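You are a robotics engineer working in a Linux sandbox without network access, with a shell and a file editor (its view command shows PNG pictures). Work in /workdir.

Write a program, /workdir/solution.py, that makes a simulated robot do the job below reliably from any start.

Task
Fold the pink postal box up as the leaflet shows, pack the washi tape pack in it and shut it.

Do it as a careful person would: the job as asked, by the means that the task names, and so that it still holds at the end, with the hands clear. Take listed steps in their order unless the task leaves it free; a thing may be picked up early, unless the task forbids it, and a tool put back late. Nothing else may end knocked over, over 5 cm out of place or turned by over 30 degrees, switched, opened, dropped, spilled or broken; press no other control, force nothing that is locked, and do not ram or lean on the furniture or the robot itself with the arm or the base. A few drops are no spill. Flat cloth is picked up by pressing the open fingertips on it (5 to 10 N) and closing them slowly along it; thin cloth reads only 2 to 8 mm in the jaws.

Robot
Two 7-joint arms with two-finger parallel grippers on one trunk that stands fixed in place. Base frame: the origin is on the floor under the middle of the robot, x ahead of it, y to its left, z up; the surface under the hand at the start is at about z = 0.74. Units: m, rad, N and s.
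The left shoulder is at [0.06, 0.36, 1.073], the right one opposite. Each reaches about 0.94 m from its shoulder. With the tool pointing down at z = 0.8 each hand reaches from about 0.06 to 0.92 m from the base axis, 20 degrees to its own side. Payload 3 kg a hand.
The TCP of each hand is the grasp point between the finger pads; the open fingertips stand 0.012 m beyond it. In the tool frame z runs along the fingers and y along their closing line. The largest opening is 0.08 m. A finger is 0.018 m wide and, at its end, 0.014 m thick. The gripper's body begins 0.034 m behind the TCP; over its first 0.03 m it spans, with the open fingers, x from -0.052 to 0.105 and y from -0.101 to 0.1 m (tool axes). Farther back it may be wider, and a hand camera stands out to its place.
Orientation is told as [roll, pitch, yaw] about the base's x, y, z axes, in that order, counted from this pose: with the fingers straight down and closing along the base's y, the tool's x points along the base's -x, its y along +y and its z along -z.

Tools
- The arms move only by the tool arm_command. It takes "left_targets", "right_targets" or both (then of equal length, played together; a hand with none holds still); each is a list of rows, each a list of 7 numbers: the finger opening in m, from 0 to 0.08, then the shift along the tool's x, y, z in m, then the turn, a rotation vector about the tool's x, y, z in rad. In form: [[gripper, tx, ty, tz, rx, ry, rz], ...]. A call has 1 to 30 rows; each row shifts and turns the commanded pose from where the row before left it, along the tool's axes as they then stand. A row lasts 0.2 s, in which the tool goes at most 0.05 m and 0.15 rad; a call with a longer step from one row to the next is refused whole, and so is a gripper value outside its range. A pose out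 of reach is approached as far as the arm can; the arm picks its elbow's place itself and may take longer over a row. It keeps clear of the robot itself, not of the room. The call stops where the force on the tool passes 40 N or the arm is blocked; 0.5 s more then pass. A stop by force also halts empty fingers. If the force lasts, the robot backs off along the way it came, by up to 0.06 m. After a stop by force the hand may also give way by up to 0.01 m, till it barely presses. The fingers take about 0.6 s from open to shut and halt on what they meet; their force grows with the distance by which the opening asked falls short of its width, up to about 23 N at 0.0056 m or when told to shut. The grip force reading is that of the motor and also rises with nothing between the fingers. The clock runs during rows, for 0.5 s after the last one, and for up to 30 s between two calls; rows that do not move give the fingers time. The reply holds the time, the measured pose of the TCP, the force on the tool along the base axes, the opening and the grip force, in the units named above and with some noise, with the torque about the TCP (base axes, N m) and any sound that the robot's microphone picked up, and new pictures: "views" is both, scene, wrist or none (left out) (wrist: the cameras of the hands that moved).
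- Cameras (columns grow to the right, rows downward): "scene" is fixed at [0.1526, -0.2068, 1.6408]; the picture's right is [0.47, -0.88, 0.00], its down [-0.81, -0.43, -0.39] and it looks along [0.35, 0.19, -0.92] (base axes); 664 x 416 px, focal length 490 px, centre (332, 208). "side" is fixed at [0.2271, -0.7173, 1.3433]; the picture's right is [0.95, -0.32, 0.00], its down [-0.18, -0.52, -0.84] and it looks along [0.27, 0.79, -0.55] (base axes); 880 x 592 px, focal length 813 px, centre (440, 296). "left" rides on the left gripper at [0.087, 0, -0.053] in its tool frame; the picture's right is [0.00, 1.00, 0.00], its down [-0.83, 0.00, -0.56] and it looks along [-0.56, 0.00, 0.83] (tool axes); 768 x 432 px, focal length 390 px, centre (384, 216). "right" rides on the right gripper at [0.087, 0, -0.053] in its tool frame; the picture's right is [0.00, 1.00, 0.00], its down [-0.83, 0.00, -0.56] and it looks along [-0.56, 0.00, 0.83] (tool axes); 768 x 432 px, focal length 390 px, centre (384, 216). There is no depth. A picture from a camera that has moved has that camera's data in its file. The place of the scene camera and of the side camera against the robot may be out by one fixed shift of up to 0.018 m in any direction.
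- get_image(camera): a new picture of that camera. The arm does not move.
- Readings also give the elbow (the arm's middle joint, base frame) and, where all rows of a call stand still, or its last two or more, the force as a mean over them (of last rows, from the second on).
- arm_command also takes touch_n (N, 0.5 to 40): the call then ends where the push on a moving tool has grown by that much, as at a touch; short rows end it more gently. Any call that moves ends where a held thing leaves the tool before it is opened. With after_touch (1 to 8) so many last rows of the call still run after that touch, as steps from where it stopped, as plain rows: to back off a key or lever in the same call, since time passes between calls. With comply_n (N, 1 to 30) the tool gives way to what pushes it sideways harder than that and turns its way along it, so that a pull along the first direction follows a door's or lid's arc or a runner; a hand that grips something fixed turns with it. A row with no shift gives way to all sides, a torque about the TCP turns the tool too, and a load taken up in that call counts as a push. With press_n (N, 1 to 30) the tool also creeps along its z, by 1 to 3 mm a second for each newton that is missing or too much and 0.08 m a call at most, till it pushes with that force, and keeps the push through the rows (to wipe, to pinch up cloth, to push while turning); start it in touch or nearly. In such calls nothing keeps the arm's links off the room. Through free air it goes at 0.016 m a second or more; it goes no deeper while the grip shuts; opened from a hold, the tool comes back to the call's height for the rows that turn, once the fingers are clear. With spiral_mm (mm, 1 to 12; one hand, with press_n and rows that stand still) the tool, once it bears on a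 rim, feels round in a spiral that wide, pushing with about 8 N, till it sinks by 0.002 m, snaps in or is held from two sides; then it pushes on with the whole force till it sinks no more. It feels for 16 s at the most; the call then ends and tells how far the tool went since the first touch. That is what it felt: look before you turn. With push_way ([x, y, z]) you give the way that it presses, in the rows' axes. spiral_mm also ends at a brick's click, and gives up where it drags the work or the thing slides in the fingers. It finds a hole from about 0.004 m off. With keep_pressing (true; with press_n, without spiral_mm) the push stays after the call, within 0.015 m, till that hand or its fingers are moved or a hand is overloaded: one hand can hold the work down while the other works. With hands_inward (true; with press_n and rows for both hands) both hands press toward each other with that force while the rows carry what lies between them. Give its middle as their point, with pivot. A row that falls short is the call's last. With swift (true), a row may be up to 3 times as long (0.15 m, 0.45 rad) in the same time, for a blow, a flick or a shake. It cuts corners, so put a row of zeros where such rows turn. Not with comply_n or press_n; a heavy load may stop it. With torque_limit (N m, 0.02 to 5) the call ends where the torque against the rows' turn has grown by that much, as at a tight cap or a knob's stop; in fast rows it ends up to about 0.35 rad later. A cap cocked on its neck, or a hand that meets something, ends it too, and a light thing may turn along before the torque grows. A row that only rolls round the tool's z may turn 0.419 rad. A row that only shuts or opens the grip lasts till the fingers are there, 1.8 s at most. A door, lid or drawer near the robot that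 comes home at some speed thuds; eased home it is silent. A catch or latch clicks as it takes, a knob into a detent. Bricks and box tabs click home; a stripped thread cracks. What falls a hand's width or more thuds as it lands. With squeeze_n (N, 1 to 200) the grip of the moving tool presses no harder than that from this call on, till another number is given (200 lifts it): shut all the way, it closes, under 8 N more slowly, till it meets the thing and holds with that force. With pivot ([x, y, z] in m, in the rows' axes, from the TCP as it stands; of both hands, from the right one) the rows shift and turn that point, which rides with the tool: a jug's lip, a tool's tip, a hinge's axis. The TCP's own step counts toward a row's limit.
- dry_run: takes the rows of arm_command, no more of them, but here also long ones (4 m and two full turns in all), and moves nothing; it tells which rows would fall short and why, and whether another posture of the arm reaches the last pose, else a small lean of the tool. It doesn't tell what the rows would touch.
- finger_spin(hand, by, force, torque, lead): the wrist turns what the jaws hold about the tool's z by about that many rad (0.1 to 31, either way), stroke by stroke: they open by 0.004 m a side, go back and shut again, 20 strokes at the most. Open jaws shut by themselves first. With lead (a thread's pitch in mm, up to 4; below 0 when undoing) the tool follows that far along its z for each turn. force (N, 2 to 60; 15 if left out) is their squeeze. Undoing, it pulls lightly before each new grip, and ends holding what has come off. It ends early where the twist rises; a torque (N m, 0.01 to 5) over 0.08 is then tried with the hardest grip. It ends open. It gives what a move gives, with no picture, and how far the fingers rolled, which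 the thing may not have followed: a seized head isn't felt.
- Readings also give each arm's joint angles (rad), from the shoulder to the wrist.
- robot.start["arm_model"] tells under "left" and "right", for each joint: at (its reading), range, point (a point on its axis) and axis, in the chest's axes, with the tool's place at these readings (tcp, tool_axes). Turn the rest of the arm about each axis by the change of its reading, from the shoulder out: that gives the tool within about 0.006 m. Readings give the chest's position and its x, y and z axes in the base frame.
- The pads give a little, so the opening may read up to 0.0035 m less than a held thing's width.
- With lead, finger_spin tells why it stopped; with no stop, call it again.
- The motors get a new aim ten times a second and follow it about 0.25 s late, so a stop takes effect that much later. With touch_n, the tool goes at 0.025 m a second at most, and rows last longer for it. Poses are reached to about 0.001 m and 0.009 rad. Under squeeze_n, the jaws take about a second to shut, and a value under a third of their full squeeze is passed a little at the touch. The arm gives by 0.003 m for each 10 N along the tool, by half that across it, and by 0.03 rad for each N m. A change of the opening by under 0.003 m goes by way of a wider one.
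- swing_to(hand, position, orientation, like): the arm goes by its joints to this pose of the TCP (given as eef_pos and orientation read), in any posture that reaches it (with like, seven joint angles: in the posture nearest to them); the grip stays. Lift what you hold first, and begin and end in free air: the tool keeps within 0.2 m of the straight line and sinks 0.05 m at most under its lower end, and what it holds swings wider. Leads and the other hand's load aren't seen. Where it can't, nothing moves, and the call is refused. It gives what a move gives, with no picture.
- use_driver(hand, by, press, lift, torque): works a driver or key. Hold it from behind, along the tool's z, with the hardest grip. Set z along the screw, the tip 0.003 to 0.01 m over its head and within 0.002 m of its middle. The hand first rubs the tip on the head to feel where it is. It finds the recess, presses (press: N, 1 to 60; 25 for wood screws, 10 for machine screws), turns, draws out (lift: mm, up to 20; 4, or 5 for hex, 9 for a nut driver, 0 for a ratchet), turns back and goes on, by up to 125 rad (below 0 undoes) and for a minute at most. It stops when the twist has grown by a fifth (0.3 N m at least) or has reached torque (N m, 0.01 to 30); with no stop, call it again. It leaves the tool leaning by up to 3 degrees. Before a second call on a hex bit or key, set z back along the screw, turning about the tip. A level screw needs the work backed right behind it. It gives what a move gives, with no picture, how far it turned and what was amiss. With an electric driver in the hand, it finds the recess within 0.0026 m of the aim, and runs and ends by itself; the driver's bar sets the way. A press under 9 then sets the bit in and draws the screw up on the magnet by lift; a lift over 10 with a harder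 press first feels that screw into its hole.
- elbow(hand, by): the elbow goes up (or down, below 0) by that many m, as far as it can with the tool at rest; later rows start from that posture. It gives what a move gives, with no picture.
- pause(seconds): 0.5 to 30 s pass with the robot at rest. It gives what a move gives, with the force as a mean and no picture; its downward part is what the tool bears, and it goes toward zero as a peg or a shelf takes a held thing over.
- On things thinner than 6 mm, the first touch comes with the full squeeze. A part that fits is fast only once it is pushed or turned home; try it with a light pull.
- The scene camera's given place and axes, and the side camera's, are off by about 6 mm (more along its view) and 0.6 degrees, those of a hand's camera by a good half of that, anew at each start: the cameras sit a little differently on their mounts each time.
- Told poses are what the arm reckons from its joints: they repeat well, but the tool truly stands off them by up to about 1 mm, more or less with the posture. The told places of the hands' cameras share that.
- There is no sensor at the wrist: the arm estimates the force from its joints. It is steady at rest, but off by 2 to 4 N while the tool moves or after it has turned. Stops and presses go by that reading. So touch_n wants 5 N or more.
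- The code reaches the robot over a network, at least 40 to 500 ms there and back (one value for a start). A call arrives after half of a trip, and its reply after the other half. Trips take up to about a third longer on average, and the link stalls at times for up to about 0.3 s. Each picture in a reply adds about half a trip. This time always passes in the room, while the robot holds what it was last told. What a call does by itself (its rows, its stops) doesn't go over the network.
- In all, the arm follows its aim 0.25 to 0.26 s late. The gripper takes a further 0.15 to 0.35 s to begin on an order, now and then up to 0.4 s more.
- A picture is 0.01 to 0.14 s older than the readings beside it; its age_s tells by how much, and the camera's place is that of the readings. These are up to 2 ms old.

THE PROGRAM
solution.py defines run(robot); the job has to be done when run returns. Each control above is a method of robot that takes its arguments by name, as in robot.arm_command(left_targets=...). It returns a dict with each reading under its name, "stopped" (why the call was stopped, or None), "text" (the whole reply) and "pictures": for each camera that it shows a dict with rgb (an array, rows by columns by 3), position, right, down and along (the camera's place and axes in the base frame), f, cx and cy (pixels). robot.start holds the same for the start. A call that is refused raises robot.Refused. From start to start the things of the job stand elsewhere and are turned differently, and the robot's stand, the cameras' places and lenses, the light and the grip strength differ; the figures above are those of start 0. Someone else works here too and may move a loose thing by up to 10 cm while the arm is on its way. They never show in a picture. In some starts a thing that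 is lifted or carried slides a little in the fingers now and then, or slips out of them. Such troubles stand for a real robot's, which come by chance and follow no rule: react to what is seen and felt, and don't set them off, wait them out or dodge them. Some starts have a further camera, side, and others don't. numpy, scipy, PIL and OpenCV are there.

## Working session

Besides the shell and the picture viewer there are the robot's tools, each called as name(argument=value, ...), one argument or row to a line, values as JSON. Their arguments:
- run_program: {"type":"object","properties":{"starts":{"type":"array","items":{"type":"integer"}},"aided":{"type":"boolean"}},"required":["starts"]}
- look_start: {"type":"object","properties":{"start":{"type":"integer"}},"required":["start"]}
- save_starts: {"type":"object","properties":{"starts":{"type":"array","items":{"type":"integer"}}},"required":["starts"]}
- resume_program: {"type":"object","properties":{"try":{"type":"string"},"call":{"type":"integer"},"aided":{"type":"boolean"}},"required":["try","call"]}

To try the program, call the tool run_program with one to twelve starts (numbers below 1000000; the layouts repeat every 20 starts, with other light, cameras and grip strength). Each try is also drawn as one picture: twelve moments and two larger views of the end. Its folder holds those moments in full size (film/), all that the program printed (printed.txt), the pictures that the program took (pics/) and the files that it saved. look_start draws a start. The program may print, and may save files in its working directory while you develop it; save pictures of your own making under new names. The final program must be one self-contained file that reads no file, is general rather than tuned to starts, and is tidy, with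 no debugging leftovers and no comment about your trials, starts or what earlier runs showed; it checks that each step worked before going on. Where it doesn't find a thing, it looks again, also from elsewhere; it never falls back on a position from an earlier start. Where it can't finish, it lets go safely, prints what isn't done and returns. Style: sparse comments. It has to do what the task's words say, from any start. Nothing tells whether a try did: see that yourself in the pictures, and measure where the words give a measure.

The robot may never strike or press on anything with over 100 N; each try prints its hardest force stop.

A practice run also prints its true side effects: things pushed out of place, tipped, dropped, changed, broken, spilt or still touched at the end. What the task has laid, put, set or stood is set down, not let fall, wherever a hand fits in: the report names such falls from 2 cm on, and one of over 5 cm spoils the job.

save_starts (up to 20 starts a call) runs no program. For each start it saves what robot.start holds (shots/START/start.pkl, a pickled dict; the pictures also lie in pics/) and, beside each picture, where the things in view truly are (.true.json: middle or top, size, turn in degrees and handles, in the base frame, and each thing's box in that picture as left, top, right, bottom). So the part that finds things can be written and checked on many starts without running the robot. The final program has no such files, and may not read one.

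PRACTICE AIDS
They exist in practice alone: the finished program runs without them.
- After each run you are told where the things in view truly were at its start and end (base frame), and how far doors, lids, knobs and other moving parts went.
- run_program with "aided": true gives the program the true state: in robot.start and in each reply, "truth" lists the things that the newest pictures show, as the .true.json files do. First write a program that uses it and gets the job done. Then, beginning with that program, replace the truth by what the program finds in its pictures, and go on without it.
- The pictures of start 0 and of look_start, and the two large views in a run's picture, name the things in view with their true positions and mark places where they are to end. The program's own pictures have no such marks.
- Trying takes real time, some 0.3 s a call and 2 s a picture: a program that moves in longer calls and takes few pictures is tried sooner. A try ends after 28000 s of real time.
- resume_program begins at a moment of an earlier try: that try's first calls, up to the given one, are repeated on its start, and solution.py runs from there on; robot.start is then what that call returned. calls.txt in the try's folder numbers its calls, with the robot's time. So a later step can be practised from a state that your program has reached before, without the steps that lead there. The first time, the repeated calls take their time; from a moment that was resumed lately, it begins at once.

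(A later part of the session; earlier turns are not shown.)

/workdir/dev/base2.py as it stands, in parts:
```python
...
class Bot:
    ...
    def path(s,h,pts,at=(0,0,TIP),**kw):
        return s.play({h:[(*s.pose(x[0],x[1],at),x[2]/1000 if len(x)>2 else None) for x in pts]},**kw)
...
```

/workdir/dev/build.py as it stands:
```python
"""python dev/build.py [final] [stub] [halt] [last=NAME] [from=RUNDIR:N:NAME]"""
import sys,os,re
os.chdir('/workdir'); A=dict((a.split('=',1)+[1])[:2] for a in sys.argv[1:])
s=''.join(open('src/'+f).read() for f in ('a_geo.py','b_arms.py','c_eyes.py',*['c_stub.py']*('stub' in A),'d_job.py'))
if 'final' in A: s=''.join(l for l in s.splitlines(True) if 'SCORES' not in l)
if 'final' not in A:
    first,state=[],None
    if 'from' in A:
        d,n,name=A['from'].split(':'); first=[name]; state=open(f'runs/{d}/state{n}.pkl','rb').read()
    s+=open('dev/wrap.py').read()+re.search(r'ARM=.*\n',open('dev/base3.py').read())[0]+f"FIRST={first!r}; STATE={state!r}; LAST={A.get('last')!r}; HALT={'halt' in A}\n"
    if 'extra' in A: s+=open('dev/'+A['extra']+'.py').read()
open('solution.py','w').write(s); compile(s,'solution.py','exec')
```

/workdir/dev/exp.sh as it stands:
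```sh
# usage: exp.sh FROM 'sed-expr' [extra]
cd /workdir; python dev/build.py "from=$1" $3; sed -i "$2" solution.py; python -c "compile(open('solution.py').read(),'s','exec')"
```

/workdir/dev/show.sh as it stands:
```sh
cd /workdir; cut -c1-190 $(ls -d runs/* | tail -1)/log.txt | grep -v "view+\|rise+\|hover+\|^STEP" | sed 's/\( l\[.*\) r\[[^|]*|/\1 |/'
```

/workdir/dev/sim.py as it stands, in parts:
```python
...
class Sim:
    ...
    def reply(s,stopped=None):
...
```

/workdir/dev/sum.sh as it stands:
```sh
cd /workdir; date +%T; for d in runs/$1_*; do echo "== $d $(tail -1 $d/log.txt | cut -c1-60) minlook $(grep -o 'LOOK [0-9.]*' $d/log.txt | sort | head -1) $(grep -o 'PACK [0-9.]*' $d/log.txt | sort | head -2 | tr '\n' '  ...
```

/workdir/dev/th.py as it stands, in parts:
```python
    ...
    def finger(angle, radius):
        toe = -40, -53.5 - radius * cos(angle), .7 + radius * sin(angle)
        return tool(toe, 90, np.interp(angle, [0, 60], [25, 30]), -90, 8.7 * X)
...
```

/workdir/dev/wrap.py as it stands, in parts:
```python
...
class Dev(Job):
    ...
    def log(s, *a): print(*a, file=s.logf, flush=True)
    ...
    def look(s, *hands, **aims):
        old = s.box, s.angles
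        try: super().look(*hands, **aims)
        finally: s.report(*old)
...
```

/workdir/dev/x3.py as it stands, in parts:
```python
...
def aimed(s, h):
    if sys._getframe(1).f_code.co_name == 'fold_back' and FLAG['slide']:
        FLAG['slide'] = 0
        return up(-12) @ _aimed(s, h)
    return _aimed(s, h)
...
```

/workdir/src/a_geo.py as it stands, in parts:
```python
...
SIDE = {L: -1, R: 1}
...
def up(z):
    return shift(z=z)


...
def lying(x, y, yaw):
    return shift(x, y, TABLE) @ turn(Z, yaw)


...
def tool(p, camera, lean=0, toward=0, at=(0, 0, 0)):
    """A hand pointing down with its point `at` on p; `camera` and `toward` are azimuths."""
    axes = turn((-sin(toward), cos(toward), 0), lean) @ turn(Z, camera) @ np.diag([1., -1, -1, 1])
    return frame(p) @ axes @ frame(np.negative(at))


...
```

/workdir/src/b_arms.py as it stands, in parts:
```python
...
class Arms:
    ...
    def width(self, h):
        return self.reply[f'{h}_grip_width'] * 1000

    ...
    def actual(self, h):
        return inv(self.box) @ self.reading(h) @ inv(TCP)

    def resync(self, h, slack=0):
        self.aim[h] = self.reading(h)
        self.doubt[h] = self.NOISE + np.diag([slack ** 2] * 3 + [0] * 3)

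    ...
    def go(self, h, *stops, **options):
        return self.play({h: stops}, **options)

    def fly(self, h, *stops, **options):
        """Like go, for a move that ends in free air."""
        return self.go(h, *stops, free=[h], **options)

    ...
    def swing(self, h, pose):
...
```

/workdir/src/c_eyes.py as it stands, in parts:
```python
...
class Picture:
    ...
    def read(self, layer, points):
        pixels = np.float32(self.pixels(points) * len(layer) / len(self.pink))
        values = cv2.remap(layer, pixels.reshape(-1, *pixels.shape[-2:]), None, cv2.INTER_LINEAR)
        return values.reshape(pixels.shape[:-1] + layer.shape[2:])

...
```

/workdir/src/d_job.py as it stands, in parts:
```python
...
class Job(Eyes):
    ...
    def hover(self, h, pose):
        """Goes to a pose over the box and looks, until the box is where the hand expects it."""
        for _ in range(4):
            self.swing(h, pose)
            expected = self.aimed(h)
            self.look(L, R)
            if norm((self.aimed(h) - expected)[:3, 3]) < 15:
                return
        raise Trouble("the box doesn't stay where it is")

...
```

```bash
cd /workdir && sh dev/show.sh | grep "CASE\|limit\|run+22\|run+21" | cut -c1-150
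```

```text
CASE 2.5 3 -0.0
  46:124 run+21 l[-39.7 -104.9 -18.0] e[0.3 -1.3 0.4] F[-4 -4 2] g30.3 |[0 -2 1] -1/0
  47:126 run+22 l[-40.4 -103.1 -3.2] e[-0.4 -0.2 -0.2] F[-2 -3 2] g30.3 |[-1 -2 3] -1/3 back=3 front=10
  48:127 run+22 l[-40 -102 6] e[0.2 -0.8 -0.4] F[-2 -4 1] g30.3 |[-1 -1 6] -1/5 back=5
CASE 2.5 2 0.1
  54:137 run+21 l[-39.9 -105.2 -18.6] e[0.1 -1.5 -0.2] F[-5 -5 3] g30.3 |[0 -2 1] 0/0
  55:139 run+22 l[-40.1 -103.9 -4.3] e[-0.1 -1.0 -1.3] F[-3 -3 0] g29.9 |[0 -2 3] 0/2 front=10
  56:141 run+22 l[-40 -102 5] e[0.2 -1.3 -1.0] F[-2 -6 2] g30.3 |[0 -1 5] 0/4 back=4 front=13
CASE 2.5 0 0.2
  62:150 run+21 l[-39.6 -105.1 -19.1] e[0.4 -1.4 -0.7] F[-4 -3 3] g29.9 |[0 0 1] 0/0
  63:152 run+22 l[-39.6 -104.3 -4.4] e[0.4 -1.4 -1.4] F[-4 -4 2] g30.3 |[0 1 1] 0/0 front=10
  64:154 run+22 l[-40 -102 5] e[0.1 -1.5 -1.2] F[-5 -4 0] g30.3 |[-1 2 3] 0/2 front=14
CASE 2.5 -2 0.4
  70:163 run+21 l[-39.8 -105.4 -19.3] e[0.2 -1.8 -1.0] F[-2 -2 2] g29.9 |[0 2 1] 0/0
  71:165 run+22 l[-39.7 -104.9 -4.7] e[0.3 -2.0 -1.7] F[-5 -4 2] g29.9 |[0 2 1] 0/0 front=5
  72:167 run+22 l[-40 -103 4] e[0.1 -1.9 -1.8] F[-5 -5 0] g30.3 |[0 3 1] 0/1 front=14
CASE 2.5 -3 1.3
  78:176 run+21 l[-39.5 -105.2 -19.1] e[0.5 -1.6 -0.7] F[-2 -2 2] g29.9 |[0 3 1] 0/0
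  79:179 run+22 l[-39.7 -105.1 -4.5] e[0.3 -2.3 -1.5] F[-3 -3 2] g29.9 |[0 3 1] 0/0
  80:180 run+22 l[-39.8 -103.6 3.8] e[0.2 -2.9 -2.2] F[-4 -6 1] g29.9 |[0 4 1] 0/0 front=12
CASE 2.5 2 1.3
  86:190 run+21 l[-39.9 -105.4 -19.6] e[0.1 -1.7 -1.2] F[-2 -4 3] g29.9 |[0 -2 1] 0/0
  87:192 run+22 l[-39.7 -104.9 -5.2] e[0.3 -2.0 -2.2] F[-3 -4 1] g29.9 |[0 -2 2] 0/1 front=10
  88:193 run+22 l[-39.7 -103.2 3.4] e[0.3 -2.4 -2.6] F[-6 -5 0] g29.9 |[0 -1 4] 0/3 back=3
```

```bash
cd /workdir && cat > dev/fe.py <<'E'

def run(robot):
    s = Dev(robot)
    vars(s).update(pickle.loads(STATE))
    for h in SIDE: s.resync(h); s.opening[h] = min(80, s.width(h))
    s.box = lying(402, -146, -90)
    s.look(L, R)
    P = {L: lambda z, i: tool((-165 - i, 75 + i, z), -110), R: lambda z, i: tool((165 + i, 75 + i, z), -70)}
    for h in SIDE: s.swing(h, P[h](140, 0))
    for name, gap, opt in CASES:
        out = []
        for h in SIDE:
            s.fly(h, (P[h](20, 0), gap), **opt)
            for i in range(14):
                s.fly(h, P[h](20, i), P[h](4 + i * .03, i))
                above = s.aimed(h)
                t = s.go(h, up(-5.5) @ above, step=.4, touch_n=7)
                out.append(f"{s.actual(h)[2, 3]:.1f}" + ('!' if 'limit' in t else '' if s.reply['stopped'] else '?'))
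                s.fly(h, above)
            s.fly(h, P[h](20, 0))
        s.log('CASE', name, ' '.join(out))
CASES = [('shut', 0, {}), ('gap4', 4, {}), ('gap20', 20, {})]
E
sh dev/exp.sh "099_start101:36:folding the front" 's/xxxx//' extra=fe
```

```text
(no output)
```

resume_program(
  try="099_start101",
  call=72,
  aided=true,
)

```text
start 101: the program crashed; ended at 213 s after 60 calls; force stops 2, the hardest at 40 N; side effects: none; picture: runs/110_start101/film.png
truly, at the start (base frame, m): pink postal box middle [0.486, -0.123, 0.741], turned -97.0 degrees; washi tape pack middle [0.45, 0.088, 0.751], turned 9.0 degrees; pink postal box inside top [0.49, -0.124, 0.742], turned -97.0 degrees; pink postal box right lid wing middle [0.629, -0.241, 0.741], turned to 0.0 degrees (shut 90.0, open 0.0); pink postal box right back ear middle [0.548, -0.243, 0.741], turned to 0.0 degrees (shut 90.0, open 0.0); pink postal box right inner wall middle [0.466, -0.289, 0.741], turned to 0.0 degrees (shut 90.0, open 0.0); pink postal box right wall top middle [0.469, -0.264, 0.741], turned to 0.0 degrees (shut 90.0, open 0.0); pink postal box right outer wall middle [0.472, -0.237, 0.741], turned to -0.0 degrees (shut 90.0, open 0.0); pink postal box left inner wall middle [0.506, 0.043, 0.741], turned to -0.0 degrees (shut 90.0, open 0.0); pink postal box lid middle [0.639, -0.141, 0.741], turned to -0.0 degrees (shut 90.0, open 0.0); letter peg middle [0.58, -0.55, 0.767], turned -90.0 degrees; leaflet middle [0.834, -0.165, 0.873], turned -90.0 degrees; pink postal box back wall middle [0.563, -0.132, 0.741], turned to -0.0 degrees (shut 90.0, open 0.0); pink postal box tuck flap middle [0.711, -0.15, 0.741], turned to -0.0 degrees (shut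 90.0, open 0.0); pink postal box left wall top middle [0.503, 0.017, 0.741], turned to -0.0 degrees (shut 90.0, open 0.0); letter peg middle [0.525, -0.55, 0.767], turned -90.0 degrees
truly, at the end (base frame, m): pink postal box middle [0.405, -0.146, 0.741], turned -90.0 degrees; washi tape pack middle [0.667, 0.076, 0.75], turned 0.0 degrees; pink postal box inside top [0.409, -0.146, 0.742], turned -90.0 degrees; pink postal box right back ear middle [0.48, -0.258, 0.741], turned to 0.3 degrees (shut 90.0, open 0.0); pink postal box left back ear middle [0.482, -0.035, 0.741], turned to 0.1 degrees (shut 90.0, open 0.0); pink postal box right inner wall middle [0.404, -0.313, 0.741], turned to 0.1 degrees (shut 90.0, open 0.0); pink postal box left inner wall middle [0.407, 0.021, 0.741], turned to -0.0 degrees (shut 90.0, open 0.0); pink postal box right wall top middle [0.404, -0.287, 0.741], turned to -0.0 degrees (shut 90.0, open 0.0); pink postal box left wall top middle [0.406, -0.004, 0.741], turned to -0.0 degrees (shut 90.0, open 0.0); pink postal box right outer wall middle [0.405, -0.261, 0.741], turned to -0.0 degrees (shut 90.0, open 0.0); pink postal box left outer wall middle [0.406, -0.031, 0.741], turned to 0.1 degrees (shut 90.0, open 0.0); pink postal box right lid wing middle [0.561, -0.247, 0.741], turned to 0.0 degrees (shut 90.0, open 0.0); pink postal box left lid wing middle [0.562, -0.047, 0.741], turned to 0.0 degrees (shut 90.0, open 0.0); pink postal box left front ear middle [0.33, -0.034, 0.741], turned to 1.2 degrees (shut 90.0, open 0.0); pink postal box right front ear middle [0.329, -0.257, 0.741], turned to 0.0 degrees (shut 90.0, open 0.0); pink postal box back wall middle [0.483, -0.146, 0.741], turned to -0.0 degrees (shut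 90.0, open 0.0)
truly, parts that move: pink postal box right lid wing turns from 90 (shut) to 0 (open) degrees: 0 at the start, 0 to 0 on the way, 0 at the end; pink postal box right back ear turns from 90 (shut) to 0 (open) degrees: 0 at the start, 0 to 0.3 on the way, 0.3 at the end; pink postal box right inner wall turns from 90 (shut) to 0 (open) degrees: 0 at the start, 0 to 0.1 on the way, 0.1 at the end; pink postal box right wall top turns from 90 (shut) to 0 (open) degrees: 0 at the start, 0 to 0 on the way, -0 at the end; pink postal box right outer wall turns from 90 (shut) to 0 (open) degrees: -0 at the start, -0 to -0 on the way, -0 at the end; pink postal box left inner wall turns from 90 (shut) to 0 (open) degrees: -0 at the start, -0 to -0 on the way, -0 at the end; pink postal box lid turns from 90 (shut) to 0 (open) degrees: -0 at the start, -0 to -0 on the way, 0 at the end; pink postal box back wall turns from 90 (shut) to 0 (open) degrees: -0 at the start, -0 to -0 on the way, -0 at the end
Traceback (most recent call last):
  File "solution.py", line 1363, in run
    s.fly(h, above)
    ~~~~~^^^^^^^^^^
  File "solution.py", line 298, in fly
    return self.go(h, *stops, free=[h], **options)
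           ~~~~~~~^^^^^^^^^^^^^^^^^^^^^^^^^^^^^^^^
  File "solution.py", line 294, in go
    return self.play({h: stops}, **options)
           ~~~~~~~~~^^^^^^^^^^^^^^^^^^^^^^^
  File "solution.py", line 280, in play
    raise Trouble(self.reply['stopped'])
<run_path>.Trouble: stopped in row 1 (right hand): the force on the tool passed its limit at 40 N (the readings are from after the stop); the commanded pose is now the measured one
```

```bash
cd /workdir && grep "CASE\|limit" runs/110*/log.txt | cut -c1-250
```

```text
  94:212 run+15 r[166.9 77.1 1.2] e[-0.1 -0.1 2.6] F[0 0 1] g0.0 |[0 -1 1] 0/0 !!stopped in row 12 (right hand): the force on the tool passed its limit at 40 N (the readings are from after th
  95:213 run+17 r[166.8 77.0 0.1] e[-0.2 -0.2 -4.0] F[1 -1 0] g0.0 |[0 -1 1] 0/0 !!stopped in row 1 (right hand): the force on the tool passed its limit at 40 N (the readings are from after the
```

```bash
cd /workdir && python - <<'E'
s=open('dev/fe.py').read()
s=s.replace("                s.fly(h, above)\n","""                for _ in range(4):
                    try: s.fly(h, above); break
                    except Trouble: out.append('^')
""")
s=s.replace("CASES = [('shut', 0, {}), ('gap4', 4, {}), ('gap20', 20, {})]","CASES = [('gap4', 4, {}), ('gap20', 20, {}), ('shut', 0, {}), ('soft', 0, dict(squeeze_n=5))]")
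s=s.replace("range(14)","range(20)")
open('dev/fe.py','w').write(s)
E
sh dev/exp.sh "099_start101:36:folding the front" 's/xxxx//' extra=fe
```

```text
(no output)
```

resume_program(
  try="099_start101",
  call=72,
  aided=true,
)

```text
start 101: the program ran to its end; ended at 989 s after 502 calls; force stops 4, the hardest at 40 N; side effects: none; picture: runs/111_start101/film.png
truly, at the start (base frame, m): pink postal box middle [0.486, -0.123, 0.741], turned -97.0 degrees; washi tape pack middle [0.45, 0.088, 0.751], turned 9.0 degrees; pink postal box inside top [0.49, -0.124, 0.742], turned -97.0 degrees; pink postal box right lid wing middle [0.629, -0.241, 0.741], turned to 0.0 degrees (shut 90.0, open 0.0); pink postal box right back ear middle [0.548, -0.243, 0.741], turned to 0.0 degrees (shut 90.0, open 0.0); pink postal box right inner wall middle [0.466, -0.289, 0.741], turned to 0.0 degrees (shut 90.0, open 0.0); pink postal box right wall top middle [0.469, -0.264, 0.741], turned to 0.0 degrees (shut 90.0, open 0.0); pink postal box right outer wall middle [0.472, -0.237, 0.741], turned to -0.0 degrees (shut 90.0, open 0.0); pink postal box left inner wall middle [0.506, 0.043, 0.741], turned to -0.0 degrees (shut 90.0, open 0.0); pink postal box lid middle [0.639, -0.141, 0.741], turned to -0.0 degrees (shut 90.0, open 0.0); letter peg middle [0.58, -0.55, 0.767], turned -90.0 degrees; leaflet middle [0.834, -0.165, 0.873], turned -90.0 degrees; pink postal box back wall middle [0.563, -0.132, 0.741], turned to -0.0 degrees (shut 90.0, open 0.0); pink postal box tuck flap middle [0.711, -0.15, 0.741], turned to -0.0 degrees (shut 90.0, open 0.0); pink postal box left wall top middle [0.503, 0.017, 0.741], turned to -0.0 degrees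 (shut 90.0, open 0.0); letter peg middle [0.525, -0.55, 0.767], turned -90.0 degrees
truly, at the end (base frame, m): pink postal box middle [0.405, -0.146, 0.741], turned -90.0 degrees; washi tape pack middle [0.667, 0.076, 0.75], turned 0.0 degrees; pink postal box inside top [0.409, -0.146, 0.742], turned -90.0 degrees; pink postal box left back ear middle [0.482, -0.035, 0.741], turned to 0.1 degrees (shut 90.0, open 0.0); pink postal box right back ear middle [0.48, -0.258, 0.741], turned to 0.3 degrees (shut 90.0, open 0.0); pink postal box left inner wall middle [0.407, 0.021, 0.741], turned to -0.0 degrees (shut 90.0, open 0.0); pink postal box right inner wall middle [0.404, -0.313, 0.741], turned to 0.1 degrees (shut 90.0, open 0.0); pink postal box left wall top middle [0.406, -0.004, 0.741], turned to -0.0 degrees (shut 90.0, open 0.0); pink postal box right wall top middle [0.404, -0.287, 0.741], turned to -0.0 degrees (shut 90.0, open 0.0); pink postal box left outer wall middle [0.406, -0.031, 0.741], turned to 0.1 degrees (shut 90.0, open 0.0); pink postal box right outer wall middle [0.405, -0.261, 0.741], turned to -0.0 degrees (shut 90.0, open 0.0); pink postal box right lid wing middle [0.561, -0.247, 0.741], turned to 0.0 degrees (shut 90.0, open 0.0); pink postal box left lid wing middle [0.562, -0.047, 0.741], turned to 0.0 degrees (shut 90.0, open 0.0); pink postal box left front ear middle [0.33, -0.034, 0.741], turned to 1.2 degrees (shut 90.0, open 0.0); pink postal box right front ear middle [0.329, -0.257, 0.741], turned to 0.0 degrees (shut 90.0, open 0.0); pink postal box back wall middle [0.483, -0.146, 0.741], turned to -0.0 degrees (shut 90.0, open 0.0)
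truly, parts that move: pink postal box right lid wing turns from 90 (shut) to 0 (open) degrees: 0 at the start, 0 to 0 on the way, 0 at the end; pink postal box right back ear turns from 90 (shut) to 0 (open) degrees: 0 at the start, 0 to 0.3 on the way, 0.3 at the end; pink postal box right inner wall turns from 90 (shut) to 0 (open) degrees: 0 at the start, 0 to 0.1 on the way, 0.1 at the end; pink postal box right wall top turns from 90 (shut) to 0 (open) degrees: 0 at the start, 0 to 0 on the way, -0 at the end; pink postal box right outer wall turns from 90 (shut) to 0 (open) degrees: -0 at the start, -0 to -0 on the way, -0 at the end; pink postal box left inner wall turns from 90 (shut) to 0 (open) degrees: -0 at the start, -0 to -0 on the way, -0 at the end; pink postal box lid turns from 90 (shut) to 0 (open) degrees: -0 at the start, -0 to -0 on the way, 0 at the end; pink postal box back wall turns from 90 (shut) to 0 (open) degrees: -0 at the start, -0 to -0 on the way, -0 at the end
```

```bash
cd /workdir && grep "CASE\|limit" runs/111*/log.txt | sed 's/: the force.*limit//; s/(the read.*//' | cut -c1-250
```

```text
  80:187 run+15 l[-177.2 87.0 -0.4] e[-0.2 0.1 0.7] F[0 1 0] g4.1 |[0 -1 1] 0/0 !!stopped in row 13 (left hand) at 40 N 
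  109:238 run+15 r[165.5 75.6 0.2] e[-0.5 -0.4 1.8] F[2 -1 1] g4.1 |[0 -1 1] 0/0 !!stopped in row 13 (right hand) at 40 N 
CASE gap4 -0.3? -0.2? -0.2? -0.4? -0.2? -0.3? -0.3? -0.3? -0.4? -0.3? -0.4? -0.2? -0.4! -0.3? -0.2? -0.3? -0.4? -0.3? -0.2? -0.4? 0.0 0.2! 0.1 0.3 0.2 0.1 0.3 0.2 0.3 0.1? 0.2? 0.2? 0.2? 0.2? 0.2? 0.1? -0.0? 0.1? 0.2? 0.2?
CASE gap20 -0.2? -0.2? -0.2? -0.4? -0.4? -0.3? -0.4? -0.1? -0.1? -0.3? -0.4? -0.3? -0.3? -0.4? -0.2? -0.3? -0.2? -0.4? -0.3? -0.2? 0.4 0.3 0.1? 0.2 0.2 0.1? -0.1? 0.0? 0.2 0.4 0.2 0.2 0.2? 0.0 0.3 -0.1? 0.1? 0.1? 0.2? 0.0?
CASE shut -0.1 -0.4? -0.5? -0.3? -0.4? -0.3? -0.3? -0.3? -0.3? -0.2? -0.4? -0.4? -0.4? -0.3? -0.4? -0.3? -0.3? -0.2? -0.2? -0.4? 0.1 0.2 0.2 0.0 0.3? 0.1? 0.2 0.1 0.2 0.1 0.2 0.0? 0.3 0.2? 0.2 0.1? 0.2? 0.1? 0.3 0.2
  496:919 run+15 r[170.8 81.3 0.2] e[-0.1 0.3 1.4] F[0 0 -3] g0.0 |[0 -1 1] 0/0 !!stopped in row 13 (right hand) at 40 N 
  520:960 run+15 r[178.9 88.7 0.1] e[0.0 -0.3 1.2] F[3 0 -1] g0.0 |[0 -1 1] 0/0 !!stopped in row 12 (right hand) at 40 N 
CASE soft -0.3 -0.2 -0.4? -0.5? -0.3? -0.4? -0.3? -0.4? -0.2? -0.3? -0.2? -0.5? -0.3 -0.3? -0.2? -0.2? -0.3? -0.4? -0.3? -0.3? 0.2 -0.0 0.1? 0.2? -0.0? 0.1 0.2! -0.0? 0.1? -0.0? 0.1? 0.1? 0.2 0.1? 0.1! 0.1? 0.0? -0.0? 0.3? 0.2?
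```

```bash
cd /workdir && python - <<'E'
import sys; sys.path.insert(0,'dev'); from ed import *
J("start = finger(-10 if self.angles","start = finger(-17 if self.angles")
J("((-10, 45), (-5, 42.5), (3, 40.5), (13, 39.5))], step=3)","((-20, 45), (0, 41.5), (13, 40))], step=2.5)")
E
python dev/build.py "last=folding the front wall"
```

```text
(no output)
```

run_program(
  starts=[81,84,87,93],
  aided=true,
)

```text
start 81: the program ran to its end; ended at 190 s after 112 calls; force stops 1, the hardest at 40 N; side effects: none; picture: runs/112_start81/film.png
truly, at the start (base frame, m): pink postal box middle [0.486, -0.123, 0.741], turned -97.0 degrees; washi tape pack middle [0.45, 0.088, 0.751], turned 9.0 degrees; pink postal box inside top [0.49, -0.124, 0.742], turned -97.0 degrees; pink postal box right back ear middle [0.548, -0.243, 0.741], turned to 0.0 degrees (shut 90.0, open 0.0); pink postal box right outer wall middle [0.472, -0.237, 0.741], turned to -0.0 degrees (shut 90.0, open 0.0); pink postal box right wall top middle [0.469, -0.264, 0.741], turned to 0.0 degrees (shut 90.0, open 0.0); pink postal box left inner wall middle [0.506, 0.043, 0.741], turned to -0.0 degrees (shut 90.0, open 0.0); pink postal box right inner wall middle [0.466, -0.289, 0.741], turned to 0.0 degrees (shut 90.0, open 0.0); pink postal box right lid wing middle [0.629, -0.241, 0.741], turned to 0.0 degrees (shut 90.0, open 0.0); pink postal box left wall top middle [0.503, 0.017, 0.741], turned to -0.0 degrees (shut 90.0, open 0.0); pink postal box back wall middle [0.563, -0.132, 0.741], turned to -0.0 degrees (shut 90.0, open 0.0); pink postal box right front ear middle [0.397, -0.225, 0.741], turned to -0.0 degrees (shut 90.0, open 0.0); pink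 postal box left outer wall middle [0.499, -0.009, 0.741], turned to -0.0 degrees (shut 90.0, open 0.0); pink postal box lid middle [0.639, -0.141, 0.741], turned to -0.0 degrees (shut 90.0, open 0.0); pink postal box left back ear middle [0.574, -0.021, 0.741], turned to 0.0 degrees (shut 90.0, open 0.0); pink postal box left front ear middle [0.424, -0.004, 0.741], turned to -0.0 degrees (shut 90.0, open 0.0)
truly, at the end (base frame, m): pink postal box middle [0.405, -0.144, 0.741], turned -90.0 degrees; washi tape pack middle [0.665, 0.077, 0.75], turned 1.0 degrees; pink postal box inside top [0.409, -0.144, 0.742], turned -90.0 degrees; pink postal box right inner wall middle [0.403, -0.311, 0.741], turned to 0.1 degrees (shut 90.0, open 0.0); pink postal box left inner wall middle [0.406, 0.023, 0.741], turned to -0.0 degrees (shut 90.0, open 0.0); pink postal box right front ear middle [0.347, -0.255, 0.763], turned to -5.5 degrees (shut 90.0, open 0.0); pink postal box right wall top middle [0.403, -0.285, 0.741], turned to -0.0 degrees (shut 90.0, open 0.0); pink postal box left front ear middle [0.348, -0.032, 0.763], turned to -5.5 degrees (shut 90.0, open 0.0); pink postal box left wall top middle [0.406, -0.003, 0.741], turned to -0.0 degrees (shut 90.0, open 0.0); pink postal box right outer wall middle [0.404, -0.259, 0.741], turned to 0.1 degrees (shut 90.0, open 0.0); pink postal box left outer wall middle [0.406, -0.029, 0.741], turned to 0.0 degrees (shut 90.0, open 0.0); pink postal box right back ear middle [0.48, -0.256, 0.741], turned to 0.2 degrees (shut 90.0, open 0.0); pink postal box left back ear middle [0.481, -0.033, 0.741], turned to 0.0 degrees (shut 90.0, open 0.0); pink postal box right lid wing middle [0.56, -0.245, 0.741], turned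 to 0.0 degrees (shut 90.0, open 0.0); pink postal box left lid wing middle [0.562, -0.045, 0.741], turned to 0.0 degrees (shut 90.0, open 0.0); pink postal box front wall middle [0.35, -0.144, 0.765], turned to 86.4 degrees (shut 90.0, open 0.0)
truly, parts that move: pink postal box right back ear turns from 90 (shut) to 0 (open) degrees: 0 at the start, 0 to 0.5 on the way, 0.2 at the end; pink postal box right outer wall turns from 90 (shut) to 0 (open) degrees: -0 at the start, -0 to 0.1 on the way, 0.1 at the end; pink postal box right wall top turns from 90 (shut) to 0 (open) degrees: 0 at the start, 0 to 0 on the way, -0 at the end; pink postal box left inner wall turns from 90 (shut) to 0 (open) degrees: -0 at the start, -0 to -0 on the way, -0 at the end; pink postal box right inner wall turns from 90 (shut) to 0 (open) degrees: 0 at the start, 0 to 0.1 on the way, 0.1 at the end; pink postal box right lid wing turns from 90 (shut) to 0 (open) degrees: 0 at the start, 0 to 0 on the way, 0 at the end; pink postal box left wall top turns from 90 (shut) to 0 (open) degrees: -0 at the start, -0 to -0 on the way, -0 at the end; pink postal box back wall turns from 90 (shut) to 0 (open) degrees: -0 at the start, -0 to 3.1 on the way, 0 at the end

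start 84: the program ran to its end; ended at 212 s after 109 calls; force stops 0; side effects: none; picture: runs/112_start84/film.png
truly, at the start (base frame, m): pink postal box middle [0.369, -0.101, 0.741], turned -89.0 degrees; washi tape pack middle [0.583, 0.094, 0.75], turned 95.0 degrees; pink postal box inside top [0.373, -0.101, 0.742], turned -89.0 degrees; pink postal box right lid wing middle [0.527, -0.198, 0.741], turned to 0.0 degrees (shut 90.0, open 0.0); pink postal box right back ear middle [0.447, -0.211, 0.741], turned to 0.0 degrees (shut 90.0, open 0.0); pink postal box right inner wall middle [0.373, -0.268, 0.741], turned to 0.0 degrees (shut 90.0, open 0.0); pink postal box right wall top middle [0.372, -0.243, 0.741], turned to 0.0 degrees (shut 90.0, open 0.0); pink postal box right outer wall middle [0.371, -0.216, 0.741], turned to 0.0 degrees (shut 90.0, open 0.0); letter peg middle [0.53, -0.5, 0.767], turned -90.0 degrees; letter peg middle [0.475, -0.5, 0.767], turned -90.0 degrees; letter peg middle [0.42, -0.5, 0.767], turned -90.0 degrees; letter rack middle [0.475, -0.5, 0.75], turned -90.0 degrees; pink postal box lid middle [0.523, -0.098, 0.741], turned to -0.0 degrees (shut 90.0, open 0.0); pink postal box back wall middle [0.447, -0.1, 0.741], turned to -0.0 degrees (shut 90.0, open 0.0); pink postal box tuck flap middle [0.596, -0.097, 0.741], turned to -0.0 degrees (shut 90.0, open 0.0); pink postal box right front ear middle [0.296, -0.215, 0.741], turned to -0.0 degrees (shut 90.0, open 0.0)
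truly, at the end (base frame, m): pink postal box middle [0.357, -0.095, 0.741], turned -92.0 degrees; washi tape pack middle [0.614, 0.127, 0.75], turned -179.0 degrees; pink postal box inside top [0.361, -0.095, 0.742], turned -92.0 degrees; pink postal box left inner wall middle [0.362, 0.072, 0.741], turned to -0.0 degrees (shut 90.0, open 0.0); pink postal box right inner wall middle [0.352, -0.262, 0.741], turned to 0.2 degrees (shut 90.0, open 0.0); pink postal box left front ear middle [0.302, 0.018, 0.763], turned to -7.1 degrees (shut 90.0, open 0.0); pink postal box left wall top middle [0.361, 0.046, 0.741], turned to -0.0 degrees (shut 90.0, open 0.0); pink postal box right front ear middle [0.296, -0.205, 0.763], turned to -7.1 degrees (shut 90.0, open 0.0); pink postal box right wall top middle [0.353, -0.236, 0.741], turned to -0.0 degrees (shut 90.0, open 0.0); pink postal box left outer wall middle [0.36, 0.02, 0.741], turned to 0.0 degrees (shut 90.0, open 0.0); pink postal box right outer wall middle [0.354, -0.21, 0.741], turned to 0.0 degrees (shut 90.0, open 0.0); pink postal box left back ear middle [0.436, 0.014, 0.741], turned to 0.0 degrees (shut 90.0, open 0.0); pink postal box right back ear middle [0.43, -0.209, 0.741], turned to 0.1 degrees (shut 90.0, open 0.0); pink postal box left lid wing middle [0.516, 0.001, 0.741], turned to 0.0 degrees (shut 90.0, open 0.0); pink postal box right lid wing middle [0.51, -0.199, 0.741], turned to 0.2 degrees (shut 90.0, open 0.0); pink postal box front wall middle [0.302, -0.094, 0.765], turned to 86.9 degrees (shut 90.0, open 0.0)
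truly, parts that move: pink postal box right lid wing turns from 90 (shut) to 0 (open) degrees: 0 at the start, 0 to 0.2 on the way, 0.2 at the end; pink postal box right back ear turns from 90 (shut) to 0 (open) degrees: 0 at the start, 0 to 0.1 on the way, 0.1 at the end; pink postal box right inner wall turns from 90 (shut) to 0 (open) degrees: 0 at the start, 0 to 0.2 on the way, 0.2 at the end; pink postal box right wall top turns from 90 (shut) to 0 (open) degrees: 0 at the start, -0.2 to 0 on the way, -0 at the end; pink postal box right outer wall turns from 90 (shut) to 0 (open) degrees: 0 at the start, 0 to 0.1 on the way, 0 at the end; pink postal box lid turns from 90 (shut) to 0 (open) degrees: -0 at the start, -0 to -0 on the way, -0 at the end; pink postal box back wall turns from 90 (shut) to 0 (open) degrees: -0 at the start, -0 to 2.3 on the way, 0 at the end; pink postal box tuck flap turns from 90 (shut) to 0 (open) degrees: -0 at the start, -0 to -0 on the way, -0 at the end

start 87: the program ran to its end; ended at 208 s after 130 calls; force stops 0; side effects: none; picture: runs/112_start87/film.png
truly, at the start (base frame, m): pink postal box middle [0.362, 0.055, 0.741], turned -87.0 degrees; washi tape pack middle [0.508, 0.138, 0.752], turned -86.0 degrees; pink postal box inside top [0.365, 0.055, 0.742], turned -87.0 degrees; leaflet middle [0.734, -0.065, 0.873], turned -90.0 degrees; pink postal box right lid wing middle [0.523, -0.036, 0.741], turned to 0.0 degrees (shut 90.0, open 0.0); pink postal box right back ear middle [0.443, -0.052, 0.741], turned to 0.0 degrees (shut 90.0, open 0.0); pink postal box tuck flap middle [0.588, 0.067, 0.741], turned to 0.0 degrees (shut 90.0, open 0.0); pink postal box lid middle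 [0.515, 0.063, 0.741], turned to 0.0 degrees (shut 90.0, open 0.0); pink postal box left lid wing middle [0.512, 0.163, 0.741], turned to -0.0 degrees (shut 90.0, open 0.0); pink postal box left back ear middle [0.431, 0.171, 0.741], turned to 0.0 degrees (shut 90.0, open 0.0); pink postal box right inner wall middle [0.37, -0.112, 0.741], turned to -0.0 degrees (shut 90.0, open 0.0); pink postal box right wall top middle [0.369, -0.086, 0.741], turned to -0.0 degrees (shut 90.0, open 0.0); pink postal box back wall middle [0.439, 0.059, 0.741], turned to -0.0 degrees (shut 90.0, open 0.0); pink postal box right outer wall middle [0.368, -0.06, 0.741], turned to -0.0 degrees (shut 90.0, open 0.0); pink postal box left inner wall middle [0.353, 0.222, 0.741], turned to -0.0 degrees (shut 90.0, open 0.0); pink postal box left wall top middle [0.354, 0.196, 0.741], turned to -0.0 degrees (shut 90.0, open 0.0)
truly, at the end (base frame, m): pink postal box middle [0.303, -0.046, 0.741], turned -90.0 degrees; washi tape pack middle [0.563, 0.177, 0.75], turned -1.0 degrees; pink postal box inside top [0.307, -0.046, 0.742], turned -90.0 degrees; pink postal box left inner wall middle [0.303, 0.122, 0.741], turned to -0.0 degrees (shut 90.0, open 0.0); pink postal box left front ear middle [0.246, 0.066, 0.763], turned to -7.3 degrees (shut 90.0, open 0.0); pink postal box right inner wall middle [0.304, -0.213, 0.741], turned to 0.0 degrees (shut 90.0, open 0.0); pink postal box left wall top middle [0.303, 0.096, 0.741], turned to -0.0 degrees (shut 90.0, open 0.0); pink postal box right wall top middle [0.304, -0.187, 0.741], turned to 0.0 degrees (shut 90.0, open 0.0); pink postal box right back ear middle [0.38, -0.157, 0.741], turned to 0.1 degrees (shut 90.0, open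 0.0); pink postal box left outer wall middle [0.303, 0.069, 0.741], turned to 0.0 degrees (shut 90.0, open 0.0); pink postal box right front ear middle [0.246, -0.157, 0.763], turned to -7.3 degrees (shut 90.0, open 0.0); pink postal box right outer wall middle [0.304, -0.161, 0.741], turned to 0.0 degrees (shut 90.0, open 0.0); pink postal box left back ear middle [0.379, 0.066, 0.741], turned to 0.0 degrees (shut 90.0, open 0.0); pink postal box right lid wing middle [0.46, -0.145, 0.741], turned to 0.0 degrees (shut 90.0, open 0.0); pink postal box left lid wing middle [0.459, 0.055, 0.741], turned to 0.0 degrees (shut 90.0, open 0.0); pink postal box front wall middle [0.249, -0.046, 0.765], turned to 86.7 degrees (shut 90.0, open 0.0)
truly, parts that move: pink postal box right lid wing turns from 90 (shut) to 0 (open) degrees: 0 at the start, 0 to 0 on the way, 0 at the end; pink postal box right back ear turns from 90 (shut) to 0 (open) degrees: 0 at the start, 0 to 0.1 on the way, 0.1 at the end; pink postal box tuck flap turns from 90 (shut) to 0 (open) degrees: 0 at the start, 0 to 0.1 on the way, 0.1 at the end; pink postal box lid turns from 90 (shut) to 0 (open) degrees: 0 at the start, -0.1 to 0 on the way, -0 at the end; pink postal box left lid wing turns from 90 (shut) to 0 (open) degrees: -0 at the start, -0.1 to -0 on the way, 0 at the end; pink postal box left back ear turns from 90 (shut) to 0 (open) degrees: 0 at the start, 0 to 1 on the way, 0 at the end; pink postal box right inner wall turns from 90 (shut) to 0 (open) degrees: -0 at the start, -0 to 0.1 on the way, 0 at the end; pink postal box right wall top turns from 90 (shut) to 0 (open) degrees: -0 at the start, -0 to -0 on the way, 0 at the end

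start 93: the program ran to its end; ended at 203 s after 112 calls; force stops 1, the hardest at 40 N; side effects: none; picture: runs/112_start93/film.png
truly, at the start (base frame, m): pink postal box middle [0.372, -0.085, 0.741], turned -106.0 degrees; washi tape pack middle [0.514, 0.109, 0.75], turned -24.0 degrees; pink postal box inside top [0.376, -0.086, 0.742], turned -106.0 degrees; pink postal box right lid wing middle [0.496, -0.223, 0.741], turned to 0.0 degrees (shut 90.0, open 0.0); pink postal box left inner wall middle [0.417, 0.076, 0.741], turned to 0.0 degrees (shut 90.0, open 0.0); letter peg middle [0.48, -0.5, 0.767], turned -90.0 degrees; pink postal box left back ear middle [0.475, 0.002, 0.741], turned to 0.0 degrees (shut 90.0, open 0.0); pink postal box left wall top middle [0.41, 0.051, 0.741], turned to 0.0 degrees (shut 90.0, open 0.0); leaflet middle [0.734, -0.115, 0.873], turned -90.0 degrees; pink postal box left lid wing middle [0.55, -0.03, 0.741], turned to 0.0 degrees (shut 90.0, open 0.0); pink postal box right back ear middle [0.416, -0.213, 0.741], turned to 0.0 degrees (shut 90.0, open 0.0); pink postal box tuck flap middle [0.591, -0.146, 0.741], turned to -0.0 degrees (shut 90.0, open 0.0); letter peg middle [0.425, -0.5, 0.767], turned -90.0 degrees; pink postal box left outer wall middle [0.403, 0.026, 0.741], turned to 0.0 degrees (shut 90.0, open 0.0); pink postal box lid middle [0.521, -0.126, 0.741], turned to -0.0 degrees (shut 90.0, open 0.0); letter rack middle [0.425, -0.5, 0.75], turned -90.0 degrees
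truly, at the end (base frame, m): pink postal box middle [0.305, -0.095, 0.741], turned -90.0 degrees; washi tape pack middle [0.567, 0.129, 0.75], turned 0.0 degrees; pink postal box inside top [0.309, -0.095, 0.742], turned -90.0 degrees; pink postal box left inner wall middle [0.304, 0.072, 0.741], turned to 0.0 degrees (shut 90.0, open 0.0); pink postal box left front ear middle [0.247, 0.016, 0.763], turned to -6.9 degrees (shut 90.0, open 0.0); pink postal box left wall top middle [0.304, 0.046, 0.741], turned to 0.0 degrees (shut 90.0, open 0.0); pink postal box right inner wall middle [0.305, -0.262, 0.741], turned to 0.1 degrees (shut 90.0, open 0.0); pink postal box right back ear middle [0.381, -0.206, 0.741], turned to 0.1 degrees (shut 90.0, open 0.0); pink postal box right wall top middle [0.305, -0.237, 0.741], turned to -0.0 degrees (shut 90.0, open 0.0); pink postal box left outer wall middle [0.304, 0.02, 0.741], turned to 0.0 degrees (shut 90.0, open 0.0); pink postal box right outer wall middle [0.305, -0.21, 0.741], turned to 0.1 degrees (shut 90.0, open 0.0); pink postal box left back ear middle [0.38, 0.016, 0.741], turned to 0.1 degrees (shut 90.0, open 0.0); pink postal box right front ear middle [0.248, -0.207, 0.763], turned to -6.9 degrees (shut 90.0, open 0.0); pink postal box right lid wing middle [0.461, -0.195, 0.741], turned to 0.0 degrees (shut 90.0, open 0.0); pink postal box left lid wing middle [0.461, 0.005, 0.741], turned to 0.1 degrees (shut 90.0, open 0.0); pink postal box front wall middle [0.25, -0.095, 0.765], turned to 86.7 degrees (shut 90.0, open 0.0)
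truly, parts that move: pink postal box right lid wing turns from 90 (shut) to 0 (open) degrees: 0 at the start, 0 to 0 on the way, 0 at the end; pink postal box left inner wall turns from 90 (shut) to 0 (open) degrees: 0 at the start, 0 to 0 on the way, 0 at the end; pink postal box left back ear turns from 90 (shut) to 0 (open) degrees: 0 at the start, 0 to 0.1 on the way, 0.1 at the end; pink postal box left wall top turns from 90 (shut) to 0 (open) degrees: 0 at the start, 0 to 0 on the way, 0 at the end; pink postal box left lid wing turns from 90 (shut) to 0 (open) degrees: 0 at the start, 0 to 0.1 on the way, 0.1 at the end; pink postal box right back ear turns from 90 (shut) to 0 (open) degrees: 0 at the start, 0 to 0.3 on the way, 0.1 at the end; pink postal box tuck flap turns from 90 (shut) to 0 (open) degrees: -0 at the start, -0 to -0 on the way, -0 at the end; pink postal box left outer wall turns from 90 (shut) to 0 (open) degrees: 0 at the start, 0 to 0.1 on the way, 0 at the end
```

```bash
cd /workdir && sh dev/sum.sh 112 | cut -c1-170; grep -h "fold_front+20" runs/112*/log.txt | cut -c1-140
```

```text
07:39:00
== runs/112_start81   112 LOOK 0.99 moved[0.0 1.9 -0.1] front=86 lfe=-5 rfe=-5 E minlook LOOK 0.96 PACK 0.57 PACK 0.58  LOOK 0.99 moved[0.0 1.9 -0.1] front=86 lfe=-5 rfe=
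  52:84 feel+5 r[157.9 70.7 0.1] e[-0.2 -0.4 1.8] F[-1 0 -1] g10.3 |[-4 -1 1] -0/0 !!stopped in row 11 (right 
== runs/112_start84   109 LOOK 0.99 moved[-3.7 3.1 0.0] front=86 lfe=-5 rfe=-6 E minlook LOOK 0.93 PACK 0.61 PACK 0.66  LOOK 0.99 moved[-3.7 3.1 0.0] front=86 lfe=-5 rfe=
== runs/112_start87   130 LOOK 0.99 moved[-0.7 1.8 -0.2] front=86 lfe=-7 rfe=-7  minlook LOOK 0.95 PACK 0.26 PACK 0.50  LOOK 0.99 moved[-0.7 1.8 -0.2] front=86 lfe=-7 rfe
== runs/112_start93   112 LOOK 0.99 moved[0.1 1.8 -0.1] front=86 lfe=-7 rfe=-7 E minlook LOOK 0.96 PACK 0.51 PACK 0.62  LOOK 0.99 moved[0.1 1.8 -0.1] front=86 lfe=-7 rfe=
  50:86 feel+5 l[-157.2 -68.2 2.2] e[-0.5 -0.7 3.7] F[0 -1 0] g12.3 |[2 1 1] -0/0 !!stopped in row 13 (left ha
SAID sliding the blank: a fingertip has landed on the card
  103:164 fold_front+20 l[-40 -101 5] e[0.0 -1.0 -0.9] F[0 -4 -2] g29.8 |[0 1 4] 0/3 back=3 front=14
  100:183 fold_front+20 l[-41 -101 5] e[-1.2 -0.4 -0.7] F[1 -6 -5] g30.0 |[-3 3 3] -0/2 back=2 front=13
  121:183 fold_front+20 l[-41 -101 5] e[-0.6 -1.0 -1.1] F[-5 -3 -2] g30.0 |[-1 2 3] -0/3 back=3 front=14
  103:176 fold_front+20 l[-40 -101 5] e[0.1 -0.9 -0.6] F[1 -4 -4] g30.0 |[0 1 4] -0/3 back=4 front=14
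```

```bash
cd /workdir && python - <<'E'
import sys; sys.path.insert(0,'dev'); from ed import *
J("above, step=.4, touch_n=7)","above, step=.2, touch_n=7)")
E
python dev/build.py final; awk 'length>120' solution.py; cp solution.py dev/final_v2.py
```

```text
(no output)
```

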